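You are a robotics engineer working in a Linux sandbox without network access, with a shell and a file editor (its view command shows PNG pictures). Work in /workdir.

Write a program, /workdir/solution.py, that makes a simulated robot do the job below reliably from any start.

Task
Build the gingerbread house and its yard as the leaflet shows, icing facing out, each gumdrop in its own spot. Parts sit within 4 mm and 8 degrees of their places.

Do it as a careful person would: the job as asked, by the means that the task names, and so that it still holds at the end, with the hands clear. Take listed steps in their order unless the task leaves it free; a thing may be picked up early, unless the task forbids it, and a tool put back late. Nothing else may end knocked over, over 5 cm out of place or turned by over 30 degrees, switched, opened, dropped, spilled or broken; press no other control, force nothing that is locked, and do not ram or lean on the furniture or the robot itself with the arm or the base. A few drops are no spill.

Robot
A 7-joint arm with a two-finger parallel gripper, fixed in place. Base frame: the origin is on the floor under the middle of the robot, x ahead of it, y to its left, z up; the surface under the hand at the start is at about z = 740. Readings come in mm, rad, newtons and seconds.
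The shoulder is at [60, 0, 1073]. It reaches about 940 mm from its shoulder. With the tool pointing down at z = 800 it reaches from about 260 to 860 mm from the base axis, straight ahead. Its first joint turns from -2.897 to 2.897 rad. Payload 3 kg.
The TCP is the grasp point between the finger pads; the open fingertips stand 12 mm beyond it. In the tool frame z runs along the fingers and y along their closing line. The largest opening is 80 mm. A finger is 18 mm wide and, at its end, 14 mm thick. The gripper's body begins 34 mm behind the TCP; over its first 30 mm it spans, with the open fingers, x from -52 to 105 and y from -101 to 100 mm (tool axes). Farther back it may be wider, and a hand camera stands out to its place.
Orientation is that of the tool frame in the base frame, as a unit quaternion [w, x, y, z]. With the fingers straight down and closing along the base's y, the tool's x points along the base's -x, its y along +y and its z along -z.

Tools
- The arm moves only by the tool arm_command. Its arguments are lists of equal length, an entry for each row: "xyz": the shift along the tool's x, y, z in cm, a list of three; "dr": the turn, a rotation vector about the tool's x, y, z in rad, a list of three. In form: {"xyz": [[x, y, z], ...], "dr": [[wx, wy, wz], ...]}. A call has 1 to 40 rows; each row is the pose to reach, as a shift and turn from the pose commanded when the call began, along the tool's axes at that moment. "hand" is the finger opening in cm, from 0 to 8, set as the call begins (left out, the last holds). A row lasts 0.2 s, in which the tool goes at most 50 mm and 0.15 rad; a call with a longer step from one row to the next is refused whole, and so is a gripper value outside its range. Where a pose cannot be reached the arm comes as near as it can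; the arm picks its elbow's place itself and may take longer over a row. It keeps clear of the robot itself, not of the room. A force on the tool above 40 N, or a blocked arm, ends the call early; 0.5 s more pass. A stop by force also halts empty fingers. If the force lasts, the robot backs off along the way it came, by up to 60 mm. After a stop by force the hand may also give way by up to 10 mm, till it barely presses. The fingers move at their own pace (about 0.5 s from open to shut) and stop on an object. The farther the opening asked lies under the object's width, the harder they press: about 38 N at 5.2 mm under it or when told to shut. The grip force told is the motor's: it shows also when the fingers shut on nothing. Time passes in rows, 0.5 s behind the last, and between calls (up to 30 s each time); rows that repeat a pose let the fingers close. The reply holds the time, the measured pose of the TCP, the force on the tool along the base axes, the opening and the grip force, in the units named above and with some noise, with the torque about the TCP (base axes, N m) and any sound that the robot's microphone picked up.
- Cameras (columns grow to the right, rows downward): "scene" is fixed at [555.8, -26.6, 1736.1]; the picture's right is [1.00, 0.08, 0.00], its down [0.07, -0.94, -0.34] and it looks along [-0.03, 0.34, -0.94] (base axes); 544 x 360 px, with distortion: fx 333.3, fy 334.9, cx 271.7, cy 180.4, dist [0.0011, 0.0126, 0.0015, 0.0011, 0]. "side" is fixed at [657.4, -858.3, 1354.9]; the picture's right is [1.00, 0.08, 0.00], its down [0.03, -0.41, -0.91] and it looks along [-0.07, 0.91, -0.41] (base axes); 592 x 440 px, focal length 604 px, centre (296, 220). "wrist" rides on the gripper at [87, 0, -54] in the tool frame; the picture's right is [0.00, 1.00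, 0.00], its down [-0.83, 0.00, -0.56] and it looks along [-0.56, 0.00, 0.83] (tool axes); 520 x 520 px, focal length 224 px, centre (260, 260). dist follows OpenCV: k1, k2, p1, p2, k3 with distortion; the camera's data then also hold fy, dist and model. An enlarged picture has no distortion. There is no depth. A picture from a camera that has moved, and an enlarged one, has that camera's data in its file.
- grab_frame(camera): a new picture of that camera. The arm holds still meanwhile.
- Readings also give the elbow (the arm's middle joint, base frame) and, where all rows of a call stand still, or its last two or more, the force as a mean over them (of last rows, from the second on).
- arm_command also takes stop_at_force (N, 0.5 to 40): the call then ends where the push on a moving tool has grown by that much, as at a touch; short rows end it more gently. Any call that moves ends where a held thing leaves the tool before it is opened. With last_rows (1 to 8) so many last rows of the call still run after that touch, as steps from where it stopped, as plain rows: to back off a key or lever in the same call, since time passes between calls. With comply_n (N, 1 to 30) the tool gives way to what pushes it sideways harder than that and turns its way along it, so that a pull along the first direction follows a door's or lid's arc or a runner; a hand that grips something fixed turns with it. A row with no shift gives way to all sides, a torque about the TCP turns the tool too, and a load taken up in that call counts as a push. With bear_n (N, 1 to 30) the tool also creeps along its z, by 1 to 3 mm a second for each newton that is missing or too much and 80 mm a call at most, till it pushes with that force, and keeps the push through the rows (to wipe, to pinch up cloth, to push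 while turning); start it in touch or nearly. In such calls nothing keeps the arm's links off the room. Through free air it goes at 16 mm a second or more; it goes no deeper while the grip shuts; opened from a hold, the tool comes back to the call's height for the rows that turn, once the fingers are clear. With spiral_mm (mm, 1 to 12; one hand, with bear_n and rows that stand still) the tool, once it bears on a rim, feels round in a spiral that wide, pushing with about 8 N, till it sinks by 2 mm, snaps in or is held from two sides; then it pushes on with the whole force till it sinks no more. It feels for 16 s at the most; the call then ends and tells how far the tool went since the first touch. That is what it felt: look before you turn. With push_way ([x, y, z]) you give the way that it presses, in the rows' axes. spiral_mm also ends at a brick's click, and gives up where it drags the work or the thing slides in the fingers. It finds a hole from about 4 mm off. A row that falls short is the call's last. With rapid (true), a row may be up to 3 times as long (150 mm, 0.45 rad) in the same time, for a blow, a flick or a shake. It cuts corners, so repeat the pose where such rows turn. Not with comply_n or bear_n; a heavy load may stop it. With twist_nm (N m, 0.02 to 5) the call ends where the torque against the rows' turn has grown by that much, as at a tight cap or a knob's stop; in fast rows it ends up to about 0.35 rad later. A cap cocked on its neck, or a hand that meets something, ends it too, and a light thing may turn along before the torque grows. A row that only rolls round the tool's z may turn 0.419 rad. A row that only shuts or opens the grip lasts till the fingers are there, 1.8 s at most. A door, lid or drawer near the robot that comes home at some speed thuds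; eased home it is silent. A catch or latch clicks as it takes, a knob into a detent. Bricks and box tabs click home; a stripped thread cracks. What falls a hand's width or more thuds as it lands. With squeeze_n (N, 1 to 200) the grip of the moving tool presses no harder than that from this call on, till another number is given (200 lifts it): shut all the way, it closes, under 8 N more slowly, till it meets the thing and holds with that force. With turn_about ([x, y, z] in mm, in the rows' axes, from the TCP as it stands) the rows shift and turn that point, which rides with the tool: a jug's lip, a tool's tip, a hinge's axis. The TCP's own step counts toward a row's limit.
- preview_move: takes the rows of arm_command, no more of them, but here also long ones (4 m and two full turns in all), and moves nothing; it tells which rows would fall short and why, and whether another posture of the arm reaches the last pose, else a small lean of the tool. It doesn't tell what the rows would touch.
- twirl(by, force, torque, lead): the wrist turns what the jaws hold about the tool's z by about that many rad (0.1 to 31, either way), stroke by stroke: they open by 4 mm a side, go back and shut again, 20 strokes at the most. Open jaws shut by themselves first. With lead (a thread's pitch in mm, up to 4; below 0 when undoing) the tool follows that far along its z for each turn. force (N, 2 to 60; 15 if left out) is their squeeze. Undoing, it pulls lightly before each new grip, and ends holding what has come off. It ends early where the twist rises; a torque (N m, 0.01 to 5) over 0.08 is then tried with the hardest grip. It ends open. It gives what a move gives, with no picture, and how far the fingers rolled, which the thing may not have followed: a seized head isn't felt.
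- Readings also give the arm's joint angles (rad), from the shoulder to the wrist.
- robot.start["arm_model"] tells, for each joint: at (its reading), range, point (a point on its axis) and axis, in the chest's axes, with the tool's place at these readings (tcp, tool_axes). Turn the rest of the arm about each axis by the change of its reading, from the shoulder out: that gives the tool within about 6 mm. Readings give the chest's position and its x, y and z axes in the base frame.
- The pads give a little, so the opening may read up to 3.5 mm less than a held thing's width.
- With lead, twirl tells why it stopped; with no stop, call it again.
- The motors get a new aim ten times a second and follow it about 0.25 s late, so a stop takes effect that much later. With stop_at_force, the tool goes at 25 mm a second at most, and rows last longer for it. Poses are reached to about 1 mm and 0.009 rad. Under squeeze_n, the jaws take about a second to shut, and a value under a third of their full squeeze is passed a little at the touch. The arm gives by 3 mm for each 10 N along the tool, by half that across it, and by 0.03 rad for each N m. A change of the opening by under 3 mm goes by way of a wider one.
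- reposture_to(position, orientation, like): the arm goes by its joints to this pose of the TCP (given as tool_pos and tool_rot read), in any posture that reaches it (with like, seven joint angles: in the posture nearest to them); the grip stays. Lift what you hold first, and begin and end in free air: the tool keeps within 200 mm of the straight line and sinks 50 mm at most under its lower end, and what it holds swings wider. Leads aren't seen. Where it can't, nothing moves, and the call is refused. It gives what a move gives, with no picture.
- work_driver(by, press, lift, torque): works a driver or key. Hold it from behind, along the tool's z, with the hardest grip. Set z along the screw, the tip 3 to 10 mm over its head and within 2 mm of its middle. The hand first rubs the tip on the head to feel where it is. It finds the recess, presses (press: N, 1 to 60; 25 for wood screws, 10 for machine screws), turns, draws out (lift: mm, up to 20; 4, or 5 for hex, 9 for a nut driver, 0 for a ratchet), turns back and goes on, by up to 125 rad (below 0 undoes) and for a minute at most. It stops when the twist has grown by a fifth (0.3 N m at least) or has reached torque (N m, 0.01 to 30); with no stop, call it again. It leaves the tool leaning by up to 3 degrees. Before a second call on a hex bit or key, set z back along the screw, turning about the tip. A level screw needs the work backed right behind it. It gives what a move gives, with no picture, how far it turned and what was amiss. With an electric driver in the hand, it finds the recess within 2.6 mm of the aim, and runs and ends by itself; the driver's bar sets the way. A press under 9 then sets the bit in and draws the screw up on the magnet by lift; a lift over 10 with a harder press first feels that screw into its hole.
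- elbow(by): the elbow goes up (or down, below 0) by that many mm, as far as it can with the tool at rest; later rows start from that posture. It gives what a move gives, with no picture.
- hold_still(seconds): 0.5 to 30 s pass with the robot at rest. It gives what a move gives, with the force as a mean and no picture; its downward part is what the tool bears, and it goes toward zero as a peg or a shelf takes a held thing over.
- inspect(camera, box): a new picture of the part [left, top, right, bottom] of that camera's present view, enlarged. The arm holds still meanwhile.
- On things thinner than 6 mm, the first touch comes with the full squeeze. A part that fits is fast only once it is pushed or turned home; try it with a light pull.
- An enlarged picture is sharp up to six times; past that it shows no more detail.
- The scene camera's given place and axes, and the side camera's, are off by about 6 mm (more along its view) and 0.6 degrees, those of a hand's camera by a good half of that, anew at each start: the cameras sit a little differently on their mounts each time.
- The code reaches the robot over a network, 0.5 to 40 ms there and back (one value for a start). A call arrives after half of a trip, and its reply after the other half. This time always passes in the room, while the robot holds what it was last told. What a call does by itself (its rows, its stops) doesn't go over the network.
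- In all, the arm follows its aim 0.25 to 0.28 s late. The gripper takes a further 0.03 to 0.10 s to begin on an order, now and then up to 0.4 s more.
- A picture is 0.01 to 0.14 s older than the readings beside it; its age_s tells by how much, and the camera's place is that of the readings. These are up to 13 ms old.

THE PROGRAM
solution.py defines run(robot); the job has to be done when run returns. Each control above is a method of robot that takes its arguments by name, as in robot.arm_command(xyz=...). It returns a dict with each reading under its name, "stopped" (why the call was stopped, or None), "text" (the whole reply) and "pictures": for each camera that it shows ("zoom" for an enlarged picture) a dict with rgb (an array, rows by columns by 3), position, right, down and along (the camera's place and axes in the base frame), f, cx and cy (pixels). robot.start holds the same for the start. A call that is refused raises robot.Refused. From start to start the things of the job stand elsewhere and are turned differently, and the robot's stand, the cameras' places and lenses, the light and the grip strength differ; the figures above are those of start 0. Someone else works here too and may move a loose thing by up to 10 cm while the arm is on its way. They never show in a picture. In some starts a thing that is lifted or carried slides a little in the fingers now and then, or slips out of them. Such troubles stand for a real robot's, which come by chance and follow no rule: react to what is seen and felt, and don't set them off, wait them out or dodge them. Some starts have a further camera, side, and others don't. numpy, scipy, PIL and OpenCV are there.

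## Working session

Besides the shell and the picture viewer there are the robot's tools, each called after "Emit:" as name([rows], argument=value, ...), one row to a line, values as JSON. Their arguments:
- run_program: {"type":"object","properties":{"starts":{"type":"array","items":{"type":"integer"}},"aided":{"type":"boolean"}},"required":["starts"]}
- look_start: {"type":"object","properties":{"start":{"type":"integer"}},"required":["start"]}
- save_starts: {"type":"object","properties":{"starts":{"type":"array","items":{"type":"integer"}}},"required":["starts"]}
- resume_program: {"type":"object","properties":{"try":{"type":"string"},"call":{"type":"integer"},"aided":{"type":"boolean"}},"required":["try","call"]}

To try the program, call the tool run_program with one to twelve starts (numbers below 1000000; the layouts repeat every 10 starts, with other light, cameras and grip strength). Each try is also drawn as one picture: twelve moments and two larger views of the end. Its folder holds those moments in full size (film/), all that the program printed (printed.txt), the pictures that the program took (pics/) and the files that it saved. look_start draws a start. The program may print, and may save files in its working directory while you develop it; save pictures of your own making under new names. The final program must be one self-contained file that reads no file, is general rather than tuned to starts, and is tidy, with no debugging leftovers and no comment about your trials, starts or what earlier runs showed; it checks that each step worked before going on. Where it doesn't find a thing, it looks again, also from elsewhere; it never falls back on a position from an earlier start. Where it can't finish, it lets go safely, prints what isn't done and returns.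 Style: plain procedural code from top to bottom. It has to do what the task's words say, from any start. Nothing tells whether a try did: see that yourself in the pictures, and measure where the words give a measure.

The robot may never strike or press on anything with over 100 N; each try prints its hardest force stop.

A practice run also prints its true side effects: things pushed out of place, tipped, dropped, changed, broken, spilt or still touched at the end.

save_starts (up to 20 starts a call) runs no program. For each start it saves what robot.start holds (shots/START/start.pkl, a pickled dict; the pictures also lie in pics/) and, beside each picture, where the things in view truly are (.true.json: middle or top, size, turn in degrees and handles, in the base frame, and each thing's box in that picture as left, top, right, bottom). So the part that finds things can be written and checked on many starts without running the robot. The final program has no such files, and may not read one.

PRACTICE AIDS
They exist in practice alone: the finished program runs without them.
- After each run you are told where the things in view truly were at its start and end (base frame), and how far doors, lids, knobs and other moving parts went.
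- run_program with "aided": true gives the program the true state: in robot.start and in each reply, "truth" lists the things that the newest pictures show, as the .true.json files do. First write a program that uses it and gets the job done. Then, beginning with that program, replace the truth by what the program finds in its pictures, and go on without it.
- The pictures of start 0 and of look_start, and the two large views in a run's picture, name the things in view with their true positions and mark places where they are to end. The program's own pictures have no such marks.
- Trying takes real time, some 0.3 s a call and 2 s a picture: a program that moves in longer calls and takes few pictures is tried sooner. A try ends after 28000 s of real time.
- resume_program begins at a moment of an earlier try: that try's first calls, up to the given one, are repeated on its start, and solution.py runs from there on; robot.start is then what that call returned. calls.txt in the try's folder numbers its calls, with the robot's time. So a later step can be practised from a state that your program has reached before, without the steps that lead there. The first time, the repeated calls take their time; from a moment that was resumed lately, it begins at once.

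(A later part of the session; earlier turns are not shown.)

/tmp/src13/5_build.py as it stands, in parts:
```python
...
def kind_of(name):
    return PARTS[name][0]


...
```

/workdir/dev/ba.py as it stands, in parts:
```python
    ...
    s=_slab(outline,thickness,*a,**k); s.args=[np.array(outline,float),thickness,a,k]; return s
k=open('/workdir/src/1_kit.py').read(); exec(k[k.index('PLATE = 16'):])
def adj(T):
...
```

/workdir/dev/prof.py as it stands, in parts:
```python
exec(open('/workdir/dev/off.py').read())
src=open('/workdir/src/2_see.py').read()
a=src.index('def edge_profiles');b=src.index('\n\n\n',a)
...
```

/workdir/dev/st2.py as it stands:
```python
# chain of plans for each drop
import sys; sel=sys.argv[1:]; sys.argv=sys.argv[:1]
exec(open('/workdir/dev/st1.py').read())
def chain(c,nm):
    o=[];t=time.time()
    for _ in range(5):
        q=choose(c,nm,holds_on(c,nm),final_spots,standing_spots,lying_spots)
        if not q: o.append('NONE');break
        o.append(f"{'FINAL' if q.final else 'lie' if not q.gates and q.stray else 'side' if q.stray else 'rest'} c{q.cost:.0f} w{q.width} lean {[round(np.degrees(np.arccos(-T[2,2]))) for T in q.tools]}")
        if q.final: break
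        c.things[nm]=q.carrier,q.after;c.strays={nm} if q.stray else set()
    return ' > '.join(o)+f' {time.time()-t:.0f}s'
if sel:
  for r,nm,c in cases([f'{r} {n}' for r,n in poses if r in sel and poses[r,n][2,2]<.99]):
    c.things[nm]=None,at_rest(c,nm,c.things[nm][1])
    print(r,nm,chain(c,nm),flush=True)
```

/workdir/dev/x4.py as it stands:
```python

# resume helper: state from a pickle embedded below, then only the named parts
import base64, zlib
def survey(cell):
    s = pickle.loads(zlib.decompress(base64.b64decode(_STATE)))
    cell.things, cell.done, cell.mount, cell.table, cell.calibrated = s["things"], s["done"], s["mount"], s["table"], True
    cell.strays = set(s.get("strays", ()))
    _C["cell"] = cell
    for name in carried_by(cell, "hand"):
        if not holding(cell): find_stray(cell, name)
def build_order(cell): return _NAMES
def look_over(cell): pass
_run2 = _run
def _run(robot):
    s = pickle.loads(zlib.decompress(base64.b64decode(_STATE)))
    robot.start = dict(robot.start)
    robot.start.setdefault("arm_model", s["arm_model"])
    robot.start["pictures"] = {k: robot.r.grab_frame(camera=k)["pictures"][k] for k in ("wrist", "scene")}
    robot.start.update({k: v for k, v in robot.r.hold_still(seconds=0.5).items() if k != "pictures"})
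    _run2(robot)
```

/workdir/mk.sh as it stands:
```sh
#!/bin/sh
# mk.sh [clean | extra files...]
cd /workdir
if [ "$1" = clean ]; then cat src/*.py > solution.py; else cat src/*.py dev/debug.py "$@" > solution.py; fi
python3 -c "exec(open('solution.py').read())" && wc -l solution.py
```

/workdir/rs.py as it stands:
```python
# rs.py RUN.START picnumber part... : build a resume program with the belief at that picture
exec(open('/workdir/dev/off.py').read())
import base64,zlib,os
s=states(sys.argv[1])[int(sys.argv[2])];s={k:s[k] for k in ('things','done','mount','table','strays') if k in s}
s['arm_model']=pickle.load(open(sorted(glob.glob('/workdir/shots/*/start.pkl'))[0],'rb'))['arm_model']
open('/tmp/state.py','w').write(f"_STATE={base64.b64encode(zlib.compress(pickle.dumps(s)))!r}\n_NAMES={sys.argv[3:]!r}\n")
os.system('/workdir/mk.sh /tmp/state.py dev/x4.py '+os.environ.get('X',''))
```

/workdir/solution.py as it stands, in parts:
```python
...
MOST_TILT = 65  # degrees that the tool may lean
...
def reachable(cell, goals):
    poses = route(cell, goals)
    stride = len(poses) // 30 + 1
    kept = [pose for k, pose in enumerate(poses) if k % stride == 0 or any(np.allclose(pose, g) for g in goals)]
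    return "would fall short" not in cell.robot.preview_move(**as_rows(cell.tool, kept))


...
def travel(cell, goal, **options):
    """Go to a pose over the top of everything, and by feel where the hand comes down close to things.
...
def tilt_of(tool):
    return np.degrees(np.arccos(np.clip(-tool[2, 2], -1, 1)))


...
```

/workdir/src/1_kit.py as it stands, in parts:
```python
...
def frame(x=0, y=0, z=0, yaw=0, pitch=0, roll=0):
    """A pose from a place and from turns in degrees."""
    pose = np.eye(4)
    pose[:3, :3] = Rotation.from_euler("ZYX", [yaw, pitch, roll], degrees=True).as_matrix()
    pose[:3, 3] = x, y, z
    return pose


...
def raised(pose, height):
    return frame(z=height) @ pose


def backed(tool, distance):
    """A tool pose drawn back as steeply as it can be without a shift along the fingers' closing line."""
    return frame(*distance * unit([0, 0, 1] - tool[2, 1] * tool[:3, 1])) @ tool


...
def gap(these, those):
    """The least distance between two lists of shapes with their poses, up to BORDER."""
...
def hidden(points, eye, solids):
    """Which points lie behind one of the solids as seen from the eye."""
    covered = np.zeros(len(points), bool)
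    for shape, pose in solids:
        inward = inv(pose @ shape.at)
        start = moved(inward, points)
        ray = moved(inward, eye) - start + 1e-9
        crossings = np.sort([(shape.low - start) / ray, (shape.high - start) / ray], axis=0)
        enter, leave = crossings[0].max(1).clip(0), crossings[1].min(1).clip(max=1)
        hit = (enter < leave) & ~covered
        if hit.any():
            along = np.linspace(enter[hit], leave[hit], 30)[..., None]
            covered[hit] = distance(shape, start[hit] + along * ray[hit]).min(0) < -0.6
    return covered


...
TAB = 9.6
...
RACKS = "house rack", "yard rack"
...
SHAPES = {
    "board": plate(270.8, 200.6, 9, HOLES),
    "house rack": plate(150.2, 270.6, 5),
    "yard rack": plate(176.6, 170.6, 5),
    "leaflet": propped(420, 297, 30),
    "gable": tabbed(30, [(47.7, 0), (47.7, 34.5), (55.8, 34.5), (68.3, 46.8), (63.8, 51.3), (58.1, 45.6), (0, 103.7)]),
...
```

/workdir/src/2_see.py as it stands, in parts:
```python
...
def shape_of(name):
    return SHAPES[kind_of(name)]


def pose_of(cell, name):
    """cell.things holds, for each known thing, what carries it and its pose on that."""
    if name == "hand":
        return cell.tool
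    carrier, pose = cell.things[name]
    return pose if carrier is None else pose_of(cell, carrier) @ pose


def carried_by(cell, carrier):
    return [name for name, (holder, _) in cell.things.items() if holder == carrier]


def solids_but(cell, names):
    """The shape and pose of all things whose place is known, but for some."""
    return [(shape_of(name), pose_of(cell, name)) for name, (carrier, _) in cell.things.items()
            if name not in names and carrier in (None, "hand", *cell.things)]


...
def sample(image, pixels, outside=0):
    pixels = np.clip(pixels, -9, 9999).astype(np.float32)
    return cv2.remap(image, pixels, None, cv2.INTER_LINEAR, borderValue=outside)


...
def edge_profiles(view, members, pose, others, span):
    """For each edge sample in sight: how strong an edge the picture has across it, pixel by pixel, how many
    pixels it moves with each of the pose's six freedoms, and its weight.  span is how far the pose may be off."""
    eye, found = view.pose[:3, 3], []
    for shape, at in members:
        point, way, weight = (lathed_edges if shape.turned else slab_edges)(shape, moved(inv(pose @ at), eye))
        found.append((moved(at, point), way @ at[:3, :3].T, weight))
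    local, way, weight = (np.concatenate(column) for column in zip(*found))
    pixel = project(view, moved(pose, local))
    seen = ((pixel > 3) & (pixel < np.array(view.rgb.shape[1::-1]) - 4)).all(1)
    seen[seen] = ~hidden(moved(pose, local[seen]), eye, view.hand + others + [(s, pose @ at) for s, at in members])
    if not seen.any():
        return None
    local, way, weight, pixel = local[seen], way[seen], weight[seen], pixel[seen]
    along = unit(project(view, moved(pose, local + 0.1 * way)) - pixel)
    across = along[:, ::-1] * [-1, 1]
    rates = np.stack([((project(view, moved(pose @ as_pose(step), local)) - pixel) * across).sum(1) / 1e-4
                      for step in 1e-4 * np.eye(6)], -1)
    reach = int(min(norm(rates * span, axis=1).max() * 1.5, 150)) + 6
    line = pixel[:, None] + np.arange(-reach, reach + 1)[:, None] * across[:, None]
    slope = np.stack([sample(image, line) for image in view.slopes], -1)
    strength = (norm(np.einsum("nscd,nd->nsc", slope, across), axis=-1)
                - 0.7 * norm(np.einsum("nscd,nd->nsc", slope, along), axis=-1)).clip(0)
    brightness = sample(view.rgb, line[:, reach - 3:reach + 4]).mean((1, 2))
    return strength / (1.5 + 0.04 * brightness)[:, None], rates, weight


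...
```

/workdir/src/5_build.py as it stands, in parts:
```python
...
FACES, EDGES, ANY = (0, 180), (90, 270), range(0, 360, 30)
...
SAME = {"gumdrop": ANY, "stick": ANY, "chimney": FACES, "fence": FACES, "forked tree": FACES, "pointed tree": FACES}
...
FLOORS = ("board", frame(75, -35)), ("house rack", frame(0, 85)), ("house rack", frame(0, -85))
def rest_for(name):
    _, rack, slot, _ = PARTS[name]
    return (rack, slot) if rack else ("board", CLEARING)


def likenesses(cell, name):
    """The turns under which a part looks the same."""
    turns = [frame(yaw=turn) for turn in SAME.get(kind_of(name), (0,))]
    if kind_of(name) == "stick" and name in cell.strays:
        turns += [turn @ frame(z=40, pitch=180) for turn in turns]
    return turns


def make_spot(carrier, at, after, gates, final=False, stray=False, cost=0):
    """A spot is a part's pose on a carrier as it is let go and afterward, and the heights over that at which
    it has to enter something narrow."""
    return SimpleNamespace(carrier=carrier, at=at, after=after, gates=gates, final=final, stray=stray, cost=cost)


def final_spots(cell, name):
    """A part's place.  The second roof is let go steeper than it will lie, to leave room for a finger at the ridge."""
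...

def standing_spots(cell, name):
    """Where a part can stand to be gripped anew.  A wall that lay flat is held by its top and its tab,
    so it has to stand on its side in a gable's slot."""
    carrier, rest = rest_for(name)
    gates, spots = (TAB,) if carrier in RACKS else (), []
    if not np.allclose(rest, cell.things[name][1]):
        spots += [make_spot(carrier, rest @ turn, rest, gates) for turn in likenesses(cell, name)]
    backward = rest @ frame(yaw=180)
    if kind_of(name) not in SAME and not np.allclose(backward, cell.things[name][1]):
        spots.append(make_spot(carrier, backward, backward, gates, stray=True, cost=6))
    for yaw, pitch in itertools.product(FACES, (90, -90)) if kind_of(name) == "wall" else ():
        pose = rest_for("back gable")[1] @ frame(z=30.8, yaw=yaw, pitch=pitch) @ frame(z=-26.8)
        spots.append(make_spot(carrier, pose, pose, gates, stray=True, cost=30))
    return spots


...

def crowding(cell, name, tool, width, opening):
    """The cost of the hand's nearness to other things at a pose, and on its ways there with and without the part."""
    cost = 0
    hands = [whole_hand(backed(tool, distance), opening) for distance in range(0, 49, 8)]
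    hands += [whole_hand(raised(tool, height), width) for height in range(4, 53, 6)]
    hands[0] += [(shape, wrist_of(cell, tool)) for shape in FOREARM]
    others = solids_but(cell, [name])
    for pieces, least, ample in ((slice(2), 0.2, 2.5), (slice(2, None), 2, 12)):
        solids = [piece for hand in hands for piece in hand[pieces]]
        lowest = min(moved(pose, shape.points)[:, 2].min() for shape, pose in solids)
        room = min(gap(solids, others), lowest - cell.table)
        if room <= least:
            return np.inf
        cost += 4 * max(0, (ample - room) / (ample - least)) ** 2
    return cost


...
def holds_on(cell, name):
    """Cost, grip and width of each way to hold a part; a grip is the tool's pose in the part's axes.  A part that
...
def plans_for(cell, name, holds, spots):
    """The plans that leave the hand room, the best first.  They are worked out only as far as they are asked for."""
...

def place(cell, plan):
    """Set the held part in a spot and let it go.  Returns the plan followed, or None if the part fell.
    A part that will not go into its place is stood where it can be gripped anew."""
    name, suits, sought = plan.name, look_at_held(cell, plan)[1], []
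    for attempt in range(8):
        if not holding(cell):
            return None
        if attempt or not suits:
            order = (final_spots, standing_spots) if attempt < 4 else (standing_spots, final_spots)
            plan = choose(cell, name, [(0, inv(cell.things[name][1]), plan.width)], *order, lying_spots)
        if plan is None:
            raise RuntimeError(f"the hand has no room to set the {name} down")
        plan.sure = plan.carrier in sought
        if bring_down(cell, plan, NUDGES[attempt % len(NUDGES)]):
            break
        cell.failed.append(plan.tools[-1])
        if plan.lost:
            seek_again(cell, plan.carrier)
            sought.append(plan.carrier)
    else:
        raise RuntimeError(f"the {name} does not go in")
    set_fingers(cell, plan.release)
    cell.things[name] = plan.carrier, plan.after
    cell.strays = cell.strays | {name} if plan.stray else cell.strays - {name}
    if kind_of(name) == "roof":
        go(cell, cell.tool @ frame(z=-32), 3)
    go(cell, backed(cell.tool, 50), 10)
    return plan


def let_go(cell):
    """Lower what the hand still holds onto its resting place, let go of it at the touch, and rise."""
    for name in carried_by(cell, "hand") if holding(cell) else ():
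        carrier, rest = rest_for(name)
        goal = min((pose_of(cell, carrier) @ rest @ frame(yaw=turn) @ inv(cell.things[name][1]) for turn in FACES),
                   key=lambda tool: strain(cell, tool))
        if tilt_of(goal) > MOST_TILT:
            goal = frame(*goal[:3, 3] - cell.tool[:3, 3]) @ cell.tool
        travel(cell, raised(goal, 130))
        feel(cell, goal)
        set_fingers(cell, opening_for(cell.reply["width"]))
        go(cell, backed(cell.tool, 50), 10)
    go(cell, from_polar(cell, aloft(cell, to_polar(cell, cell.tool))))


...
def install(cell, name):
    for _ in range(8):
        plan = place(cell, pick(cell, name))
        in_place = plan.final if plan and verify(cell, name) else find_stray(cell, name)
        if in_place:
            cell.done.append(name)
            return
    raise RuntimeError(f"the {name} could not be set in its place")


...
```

```bash
cd /workdir && python3 - <<'E'
p='src/5_build.py';s=open(p).read()
a=s.index('def standing_spots');b=s.index('def crowding')
s=s[:a]+'''def floor_spots(cell, name, posture, cost):
    """Where a part in some posture has room on the board or the house rack."""
    for (carrier, middle), yaw in itertools.product(FLOORS, range(0, 360, 45)):
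        pose = middle @ frame(yaw=yaw) @ posture @ frame(z=-shape_of(name).high[2] / 2)
        way_down = [(shape_of(name), raised(pose_of(cell, carrier) @ pose, height)) for height in range(0, 80, 10)]
        if gap(way_down, solids_but(cell, [name, carrier])) > 5:
            yield make_spot(carrier, pose, pose, (), stray=True, cost=cost)


def standing_spots(cell, name):
    """Where a part can stand to be gripped anew.  A wall that lay flat is held by its top and its tab,
    so it has to stand on its side."""
    carrier, rest = rest_for(name)
    gates, spots = (TAB,) if carrier in RACKS else (), []
    if not np.allclose(rest, cell.things[name][1]):
        spots += [make_spot(carrier, rest @ turn, rest, gates) for turn in likenesses(cell, name)]
    backward = rest @ frame(yaw=180)
    if kind_of(name) not in SAME and not np.allclose(backward, cell.things[name][1]):
        spots.append(make_spot(carrier, backward, backward, gates, stray=True, cost=6))
    if kind_of(name) == "wall" and (name in carried_by(cell, "hand") or abs(pose_of(cell, name)[2, 0]) < 0.9):
        for pitch in (90, -90):
            spots += floor_spots(cell, name, frame(z=SHAPES["wall"].high[0], pitch=pitch), 30)
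    return spots


def lying_spots(cell, name):
    """Where a part can be laid flat so that the next grip can stand it up."""
    flat, spots = frame(z=shape_of(name).high[1], roll=np.copysign(90, pose_of(cell, name)[2, 1])), []
    for spot in floor_spots(cell, name, flat, 0):
        then = SimpleNamespace(**{**vars(cell), "things": {**cell.things, name: (spot.carrier, spot.at)},
                                  "strays": {name}})
        plan = next(plans_for(then, name, holds_on(then, name), final_spots(then, name) + standing_spots(then, name)), None)
        if plan:
            spot.cost = plan.cost
            spots.append(spot)
    return spots


'''+s[b:]
open('/tmp/try5.py','w').write(s)
E
cat dev/plan.py | head -30
```

```text
exec(open('/workdir/dev/off.py').read())
def _ok(c,tool):
    W=wrist_of(c,tool);h=inv(W)@tool;bend=np.degrees(np.arctan2(-h[1,2],-h[0,2]));spin=(np.degrees(np.arctan2(-h[2,0],h[2,1]))-45+180)%360-180
    return 225<norm(W[:3,3]-c.shoulder)<716 and (abs(spin)<162 or bend<10)
reachable=lambda c,t: all(_ok(c,x) for x in t)
raise_elbow=lambda c: None
choose_grip=lambda c,nm: choose(c,nm,holds_on(c,nm),final_spots,standing_spots)
def P(T): return np.r_[T[:3, 3], Rotation.from_matrix(T[:3, :3]).as_euler("ZYX", degrees=True)].round(0)[:5]
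def layout(i):
    r='13.0' if i==0 else f'14.{i}'
    S=states(r); n=min(k for k in S if len(S[k]['things'])==22); n=sorted(S)[sorted(S).index(n)+1]; return load(r,n)[0]
def plan_all(c,lim=7):
    out=[]
    for nm in build_order(c):
        try:
            p=choose_grip(c,nm)
            if not p.final:
                c.things[nm]=p.carrier,p.at; out.append('REST '+nm); p=choose_grip(c,nm)
            if p.cost>lim: out.append(f'{nm[:9]} {p.cost:.0f} {P(p.grip).astype(int).tolist()}')
        except (RuntimeError,AttributeError): out.append(nm+' NONE')
        c.things[nm]='board',PARTS[nm][3]; c.done.append(nm)
    return ' | '.join(out)
if __name__=='__main__':
  for i in map(int,sys.argv[1:]):
    c=layout(i); g=lambda a,b: round(norm(points_of(c,a)[:,None,:2][:len(shape_of(a).points)]-points_of(c,b)[None,:len(shape_of(b).points),:2],axis=2).min())
    print(i,'gaps',g('board','house rack'),g('board','yard rack'),g('board','leaflet'),min(g(a,b) for a in PARTS if PARTS[a][1] is None for b in c.things if b!=a and c.things[b][0] is None),plan_all(c),flush=True)
```

```bash
cd /workdir && cat dev/mc.py
```

```text
# flat falls at random: is there a chain of plans?
import sys; lay=list(map(int,sys.argv[1:])); sys.argv=sys.argv[:1]
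exec(open('/workdir/dev/st2.py').read())
import os
for i in lay:
  rng=np.random.default_rng(i)
  for nm in [['back gable','front gable'][i%2],['left wall','right wall'][i%2],'door','forked tree','pointed tree',['left fence','right fence'][i%2],['left stick','right stick'][i%2]]:
    c=layout(i);sh=shape_of(nm);_,rack,slot,_=PARTS[nm]
    for o in list(PARTS)[:list(PARTS).index(nm)]: c.things[o]='board',PARTS[o][3];c.done.append(o)
    for _ in range(300):
        at=frame(*slot[:2,3]+rng.normal(0,8,2),sh.high[1],yaw=rng.normal(0,15 if not sh.turned else 180),roll=rng.choice([90,-90]))@frame(z=rng.uniform(-25,5))
        c.things[nm]=rack,at;m=moved(at,sh.points).mean(0)
        if (abs(m[:2])<SHAPES[rack].high[::2]).all() and gap([(sh,pose_of(c,nm))],solids_but(c,[nm,rack]))>0: break
    else: continue
    if os.environ.get('ONLY','') not in nm: continue
    put(c,nm,None,pose_of(c,nm));c.strays={nm}
    if os.environ.get('WHY'):
        C=collections.Counter()
        for cost,grip,w in holds_on(c,nm):
            y=why(c,nm,pose_of(c,nm)@grip,w+14);C[round(w),y]+=1
            if y=='ok':
                for s in final_spots(c,nm)[::6]: C['put',why(c,nm,pose_of(c,s.carrier)@s.at@grip,w+8)]+=1
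        print(i,nm,m[:2].round(),dict(C));continue
    print(i,nm,m[:2].round(),chain(c,nm),flush=True)
```

```bash
cd /workdir && cat dev/st2.py | head -40; export OMP_NUM_THREADS=1; (ONLY=wall timeout 250 python3 dev/mc.py 0 1 2 3 4 > /tmp/m0 & ONLY=wall timeout 250 python3 dev/mc.py 5 6 7 8 9 > /tmp/m1; wait); cat /tmp/m0 /tmp/m1; cp src/5_build.py /tmp/old5.py; cp /tmp/try5.py src/5_build.py; echo NEW; (ONLY=wall timeout 300 python3 dev/mc.py 0 1 2 3 4 > /tmp/m0 & ONLY=wall timeout 300 python3 dev/mc.py 5 6 7 8 9 > /tmp/m1; wait); cat /tmp/m0 /tmp/m1
```

```text
# chain of plans for each drop
import sys; sel=sys.argv[1:]; sys.argv=sys.argv[:1]
exec(open('/workdir/dev/st1.py').read())
def chain(c,nm):
    o=[];t=time.time()
    for _ in range(5):
        q=choose(c,nm,holds_on(c,nm),final_spots,standing_spots,lying_spots)
        if not q: o.append('NONE');break
        o.append(f"{'FINAL' if q.final else 'lie' if not q.gates and q.stray else 'side' if q.stray else 'rest'} c{q.cost:.0f} w{q.width} lean {[round(np.degrees(np.arccos(-T[2,2]))) for T in q.tools]}")
        if q.final: break
        c.things[nm]=q.carrier,q.after;c.strays={nm} if q.stray else set()
    return ' > '.join(o)+f' {time.time()-t:.0f}s'
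if sel:
  for r,nm,c in cases([f'{r} {n}' for r,n in poses if r in sel and poses[r,n][2,2]<.99]):
    c.things[nm]=None,at_rest(c,nm,c.things[nm][1])
    print(r,nm,chain(c,nm),flush=True)
0 left wall [ -21. -132.] lie c78 w52.0 lean [10, 10] > side c61 w63.2 lean [40, 50] > rest c18 w7 lean [30, 60] > FINAL c1 w7 lean [0, 0] 54s
1 right wall [ -4. -74.] NONE 73s
2 left wall [   9. -119.] NONE 35s
3 right wall [ 25. -82.] lie c75 w52.0 lean [20, 20] > side c49 w63.2 lean [50, 40] > rest c12 w7 lean [30, 60] > FINAL c2 w7 lean [0, 0] 85s
5 right wall [ -4. -70.] NONE 79s
6 left wall [ -17. -128.] lie c77 w52.0 lean [10, 10] > side c63 w63.2 lean [40, 50] > rest c12 w7 lean [30, 60] > FINAL c2 w7 lean [0, 0] 55s
7 right wall [ -1. -89.] lie c96 w52.0 lean [30, 30] > side c61 w63.2 lean [50, 40] > rest c12 w7 lean [30, 60] > FINAL c3 w7 lean [0, 0] 82s
NEW
0 left wall [ -21. -132.] lie c63 w52.0 lean [10, 10] > lie c45 w63.2 lean [30, 60] > rest c20 w7 lean [30, 60] > FINAL c1 w7 lean [0, 0] 73s
1 right wall [ -4. -74.] NONE 131s
2 left wall [   9. -119.] NONE 50s
5 right wall [ -4. -70.] NONE 134s
6 left wall [ -17. -128.] lie c58 w52.0 lean [10, 10] > lie c45 w63.2 lean [30, 60] > rest c10 w7 lean [30, 60] > FINAL c2 w7 lean [0, 0] 84s<string>:9: RuntimeWarning: invalid value encountered in arccos
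Traceback (most recent call last):
  File "/workdir/dev/mc.py", line 24, in <module>
    print(i,nm,m[:2].round(),chain(c,nm),flush=True)
                             ~~~~~^^^^^^
  File "<string>", line 9, in chain
ValueError: cannot convert float NaN to integer
```

```bash
cd /workdir && python3 - <<'E'
p='src/5_build.py';s=open(p).read()
s=s.replace('''        then = SimpleNamespace(**{**vars(cell), "things": {**cell.things, name: (spot.carrier, spot.at)},
                                  "strays": {name}})
        plan = next(plans_for(then, name, holds_on(then, name), final_spots(then, name) + standing_spots(then, name)), None)
''','''        then = SimpleNamespace(**vars(cell))
        then.things, then.strays = {**cell.things, name: (spot.carrier, spot.at)}, {name}
        onward = final_spots(then, name) + standing_spots(then, name)
        plan = next(plans_for(then, name, holds_on(then, name), onward), None)
''')
open(p,'w').write(s)
E
python3 lg.py 25.69 124 130; python3 rs.py 25.69 129 "right wall"
```

```text
124 . 10 [333.5 420.7 859.0] F [0.1 0.1 -0.1] w 6.6 T[0. 0.5 -0.6] 0
125 . 2 [336.1 423.2 853.7] F [-0.2 0.4 0.6] w 6.6 T[0.5 -0.2 -0.3] 2
126 . 3 [336.2 423.2 853.7] F [-0.7 0.7 0.0] w 16.7 {h1.7} T[-1. -36.7 -73.1] 90 
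127 . 3 [336.0 422.5 883.3] F [-0.3 0.1 -0.2] w 16.7 T[-1.7 -37.3 -102.6] 90
128 . 3 [336.0 422.5 883.4] F [0.4 0.1 -0.7] w 0.1 {h0.0} T[-1.7 -37.3 -102.7] 90 
128 DROP right wall
128 >place right wall 
129 >find_stray right wall
130 . 29 [278.4 462.4 1029.8] F [-1.2 0.4 -0.9] w 40.1 {h4} 
1714 solution.py
```

Emit:
resume_program(try="025_start69", call=128, aided=true)

```text
start 69: the program ran to its end; ended at 414 s after 123 calls; force stops 0; side effects: none; picture: runs/028_start69/film.png
truly, at the start (base frame, mm): snow board middle [528.0, 238.0, 748.0], turned 146.0 degrees; side wall cookie middle [301.0, 389.0, 778.0], turned -45.0 degrees; gable cookie middle [432.0, 518.0, 803.0], turned -45.0 degrees; roof cookie middle [367.0, 454.0, 786.0], turned -45.0 degrees; fence cookie middle [764.0, 62.0, 766.0], turned -21.0 degrees; peppermint stick middle [833.0, 100.0, 776.0], turned -21.0 degrees; side wall cookie middle [334.0, 421.0, 778.0], turned -45.0 degrees; gable cookie middle [465.0, 551.0, 803.0], turned -45.0 degrees; roof cookie middle [399.0, 486.0, 786.0], turned -45.0 degrees; fence cookie middle [848.0, 30.0, 766.0], turned -21.0 degrees; peppermint stick middle [879.0, 82.0, 776.0], turned -21.0 degrees; door cookie middle [781.0, 120.0, 773.0], turned -21.0 degrees; forked tree cookie middle [808.0, 174.0, 783.0], turned -21.0 degrees; pointed tree cookie middle [892.0, 142.0, 790.0], turned -21.0 degrees; candy chimney middle [647.0, -58.0, 760.0], turned 39.0 degrees; red gumdrop middle [610.0, 13.0, 751.0], turned 51.0 degrees
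truly, at the end (base frame, mm): snow board middle [528.0, 238.0, 748.0], turned 146.0 degrees; side wall cookie middle [571.0, 168.0, 778.0], turned 56.0 degrees; gable cookie middle [559.0, 230.0, 803.0], turned 147.0 degrees; roof cookie middle [366.0, 454.0, 786.0], turned -45.0 degrees; fence cookie middle [764.0, 62.0, 766.0], turned -21.0 degrees; peppermint stick middle [833.0, 100.0, 776.0], turned -21.0 degrees; side wall cookie middle [496.0, 217.0, 778.0], turned -124.0 degrees; gable cookie middle [509.0, 154.0, 803.0], turned -34.0 degrees; roof cookie middle [399.0, 486.0, 786.0], turned -45.0 degrees; fence cookie middle [848.0, 30.0, 766.0], turned -21.0 degrees; peppermint stick middle [879.0, 82.0, 776.0], turned -21.0 degrees; door cookie middle [781.0, 120.0, 773.0], turned -21.0 degrees; forked tree cookie middle [808.0, 174.0, 783.0], turned -21.0 degrees; pointed tree cookie middle [892.0, 142.0, 790.0], turned -21.0 degrees; candy chimney middle [647.0, -58.0, 760.0], turned 39.0 degrees; red gumdrop middle [610.0, 13.0, 751.0], turned 51.0 degrees
The house and its yard are built.
real 306 cpu 185
```

```bash
cd /workdir && python3 lg.py 28.69 0 200 | grep -E "choose|find_stray|False" | cut -c1-130; python3 rs.py 25.62 199 "right wall"
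```

```text
0 >find_stray right wall
8 <find_stray False
8 <choose None
9 <choose right wall cost 64.0 grip [-0. 10.8 -13. 90. 80. 180. ] board -90.0 False
27 <choose None
28 <choose right wall cost 46.0 grip [-1.4 12.4 22. -30. 0. 90. ] board 180.0 False
47 <choose None
48 <choose right wall cost 10.7 grip [40.1 0. 46.2 0. 50. 180. ] house rack 0.0 False
94 <choose right wall cost 1.3 grip [0. 0. 43. 0. 0. 180.] board 90.0 True
1714 solution.py
```

Emit:
resume_program(try="025_start62", call=198, aided=true)

```text
start 62: the program ran to its end; ended at 617 s after 114 calls; force stops 0; side effects: none; picture: runs/029_start62/film.png
truly, at the start (base frame, mm): snow board middle [589.0, 262.0, 748.0], turned -115.0 degrees; side wall cookie middle [375.0, 403.0, 778.0], turned -43.0 degrees; gable cookie middle [502.0, 537.0, 803.0], turned -43.0 degrees; roof cookie middle [438.0, 470.0, 786.0], turned -43.0 degrees; fence cookie middle [765.0, 100.0, 766.0], turned -34.0 degrees; peppermint stick middle [840.0, 122.0, 776.0], turned -34.0 degrees; side wall cookie middle [407.0, 437.0, 778.0], turned -43.0 degrees; gable cookie middle [533.0, 570.0, 803.0], turned -43.0 degrees; roof cookie middle [470.0, 503.0, 786.0], turned -43.0 degrees; fence cookie middle [840.0, 50.0, 766.0], turned -34.0 degrees; peppermint stick middle [881.0, 94.0, 776.0], turned -34.0 degrees; door cookie middle [794.0, 153.0, 773.0], turned -34.0 degrees; forked tree cookie middle [831.0, 200.0, 783.0], turned -34.0 degrees; pointed tree cookie middle [906.0, 150.0, 790.0], turned -34.0 degrees; candy chimney middle [657.0, -55.0, 760.0], turned 157.0 degrees; red gumdrop middle [647.0, 28.0, 751.0], turned 79.0 degrees
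truly, at the end (base frame, mm): snow board middle [589.0, 262.0, 748.0], turned -115.0 degrees; side wall cookie middle [653.0, 315.0, 778.0], turned 155.0 degrees; gable cookie middle [592.0, 294.0, 803.0], turned -115.0 degrees; roof cookie middle [439.0, 471.0, 786.0], turned -43.0 degrees; fence cookie middle [765.0, 100.0, 766.0], turned -34.0 degrees; peppermint stick middle [840.0, 122.0, 776.0], turned -34.0 degrees; side wall cookie middle [614.0, 234.0, 778.0], turned -25.0 degrees; gable cookie middle [674.0, 255.0, 803.0], turned 65.0 degrees; roof cookie middle [471.0, 504.0, 786.0], turned -43.0 degrees; fence cookie middle [840.0, 50.0, 766.0], turned -34.0 degrees; peppermint stick middle [881.0, 94.0, 776.0], turned -34.0 degrees; door cookie middle [794.0, 153.0, 773.0], turned -34.0 degrees; forked tree cookie middle [831.0, 200.0, 783.0], turned -34.0 degrees; pointed tree cookie middle [906.0, 150.0, 790.0], turned -34.0 degrees; candy chimney middle [657.0, -55.0, 760.0], turned 157.0 degrees; red gumdrop middle [647.0, 28.0, 751.0], turned 79.0 degrees
The house and its yard are built.
real 408 cpu 273
```

```bash
cd /workdir && python3 lg.py 29.62 0 300 | grep -E "choose|find_stray|False" | cut -c1-130; python3 rs.py 25.50 100 "left wall"
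```

```text
0 >find_stray right wall
8 <find_stray False
8 <choose None
9 <choose right wall cost 63.2 grip [-0. 10.8 -13. 90. 80. 180. ] board -135.0 False
24 <seat False
28 <choose right wall cost 49.6 grip [-0. 10.5 -14.6 90. 80.1 180. ] board -90.0 False
39 <choose None
40 <choose right wall cost 46.6 grip [13.6 12.4 22. 150. -0. -90. ] board -45.0 False
60 <choose None
61 <choose right wall cost 10.8 grip [40.1 0. 46.2 0. 50. 180. ] house rack 0.0 False
85 <choose right wall cost 1.3 grip [0. 0. 43. 0. 0. 180.] board 90.0 True
1714 solution.py
```

Emit:
resume_program(try="025_start50", call=99, aided=true)

```text
start 50: the program ran to its end; ended at 199 s after 12 calls; force stops 0; side effects: none; picture: runs/030_start50/film.png
truly, at the start (base frame, mm): snow board middle [526.0, 258.0, 748.0], turned -45.0 degrees; side wall cookie middle [306.0, 403.0, 778.0], turned -42.0 degrees; gable cookie middle [429.0, 540.0, 803.0], turned -42.0 degrees; roof cookie middle [367.0, 471.0, 786.0], turned -42.0 degrees; fence cookie middle [731.0, 181.0, 766.0], turned -50.0 degrees; peppermint stick middle [809.0, 181.0, 776.0], turned -50.0 degrees; side wall cookie middle [337.0, 437.0, 778.0], turned -42.0 degrees; gable cookie middle [460.0, 574.0, 803.0], turned -42.0 degrees; roof cookie middle [398.0, 506.0, 786.0], turned -42.0 degrees; fence cookie middle [788.0, 112.0, 766.0], turned -50.0 degrees; peppermint stick middle [841.0, 143.0, 776.0], turned -50.0 degrees; door cookie middle [774.0, 224.0, 773.0], turned -50.0 degrees; forked tree cookie middle [823.0, 258.0, 783.0], turned -50.0 degrees; pointed tree cookie middle [881.0, 189.0, 790.0], turned -50.0 degrees; candy chimney middle [651.0, -42.0, 760.0], turned 79.0 degrees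; red gumdrop middle [550.0, 46.0, 751.0], turned 13.0 degrees
truly, at the end (base frame, mm): snow board middle [526.0, 258.0, 748.0], turned -45.0 degrees; side wall cookie middle [326.0, 414.0, 777.0], turned -42.0 degrees; gable cookie middle [498.0, 273.0, 803.0], turned -45.0 degrees; roof cookie middle [367.0, 471.0, 786.0], turned -42.0 degrees; fence cookie middle [731.0, 181.0, 766.0], turned -50.0 degrees; peppermint stick middle [809.0, 181.0, 776.0], turned -50.0 degrees; side wall cookie middle [339.0, 440.0, 779.0], turned -42.0 degrees; gable cookie middle [561.0, 336.0, 803.0], turned 135.0 degrees; roof cookie middle [398.0, 506.0, 786.0], turned -42.0 degrees; fence cookie middle [788.0, 112.0, 766.0], turned -50.0 degrees; peppermint stick middle [841.0, 143.0, 776.0], turned -50.0 degrees; door cookie middle [774.0, 224.0, 773.0], turned -50.0 degrees; forked tree cookie middle [823.0, 258.0, 783.0], turned -50.0 degrees; pointed tree cookie middle [881.0, 189.0, 790.0], turned -50.0 degrees; candy chimney middle [651.0, -42.0, 760.0], turned 79.0 degrees; red gumdrop middle [550.0, 46.0, 751.0], turned 13.0 degrees
Stopped: the left wall could not be picked up.  Not in place: left wall, right wall, door, purple gumdrop, green gumdrop, yellow gumdrop, red gumdrop, left roof, right roof, chimney, forked tree, pointed tree, left stick, right stick, left fence, right fence.
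real 77 cpu 61
```

```bash
cd /workdir && python3 - <<'E'
p='src/5_build.py';s=open(p).read()
old=s[s.index('        goal = min((pose_of(cell, carrier) @ rest @ frame(yaw=turn) @ inv'):s.index('        travel(cell, raised(goal, 130))')]
s=s.replace(old,'''        goals = [pose_of(cell, carrier) @ rest @ frame(yaw=turn) @ grip
                 for grip in (inv(cell.things[name][1]), frame(pitch=180)) for turn in FACES]
        goal = next((tool for tool in goals if tilt_of(tool) <= MOST_TILT and reachable(cell, [tool])), goals[-1])
''')
open(p,'w').write(s)
E
./mk.sh clean && python3 - <<'E'
import ast,collections
src=open('/workdir/solution.py').read();T=ast.parse(src)
loads=collections.Counter(n.id for n in ast.walk(T) if isinstance(n,ast.Name) and isinstance(n.ctx,ast.Load))
top=set()
for n in T.body:
    if isinstance(n,ast.FunctionDef): 
        if n.name in top: print('dup',n.name)
        top.add(n.name)
    elif isinstance(n,(ast.Import,ast.ImportFrom)): top|={(a.asname or a.name) for a in n.names}
    elif isinstance(n,ast.Assign): top|={m.id for t in n.targets for m in ast.walk(t) if isinstance(m,ast.Name)}
print('unused top',[t for t in top if not loads[t]])
import builtins
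for f in [n for n in T.body if isinstance(n,ast.FunctionDef)]:
    st={m.id for m in ast.walk(f) if isinstance(m,ast.Name) and isinstance(m.ctx,ast.Store)}|{m.arg for m in ast.walk(f) if isinstance(m,ast.arg)}|{m.name for m in ast.walk(f) if isinstance(m,(ast.FunctionDef,ast.ExceptHandler)) and m is not f}
    ld={m.id for m in ast.walk(f) if isinstance(m,ast.Name) and isinstance(m.ctx,ast.Load)}
    if st-ld-{'_'}: print(f.name,'unused',st-ld-{'_'})
    if ld-st-top-set(dir(builtins)): print(f.name,'undefined',ld-st-top-set(dir(builtins)))
    if st&top: print(f.name,'shadows',st&top)
print([ (i+1,len(l)) for i,l in enumerate(src.split('\n')) if len(l)>120 or l!=l.rstrip()])
E
grep -n -i -E "open\(|truth|debug|trial|start [0-9]|run [0-9]|print\(" solution.py
```

```text
1600 solution.py
unused top ['run']
backed shadows {'distance'}
hidden shadows {'enter'}
edge_profiles shadows {'line'}
misplacement shadows {'place'}
find_stray shadows {'place'}
final_spots shadows {'place'}
crowding shadows {'distance'}
[]
1598:        print(f"Stopped: {trouble}.  Not in place: {', '.join(name for name in PARTS if name not in cell.done)}.")
1600:        print("The house and its yard are built.")
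```

```bash
cd /workdir && python3 - <<'E'
def sub(p,*pairs):
    s=open(p).read()
    for a,b in pairs:
        assert s.count(a)==1,(a,s.count(a)); s=s.replace(a,b)
    open(p,'w').write(s)
sub('src/1_kit.py',('def backed(tool, distance)','def backed(tool, length)'),('frame(*distance * unit','frame(*length * unit'),
 ('enter, leave = crossings','near, far = crossings'),('(enter < leave)','(near < far)'),('enter[hit], leave[hit]','near[hit], far[hit]'))
sub('src/2_see.py',('    line = pixel[:, None]','    strip = pixel[:, None]'),('sample(image, line)','sample(image, strip)'),('line[:, reach - 3','strip[:, reach - 3'))
sub('src/5_build.py',('backed(tool, distance), opening) for distance in','backed(tool, length), opening) for length in'),('def place(cell, plan)','def set_down(cell, plan)'),('plan = place(cell, pick','plan = set_down(cell, pick'))
E
sed -i 's/>place/>set_down/; s/<place/<set_down/' lg.py; ./mk.sh clean; cp solution.py /tmp/clean_a.py
```

```text
1600 solution.py
```

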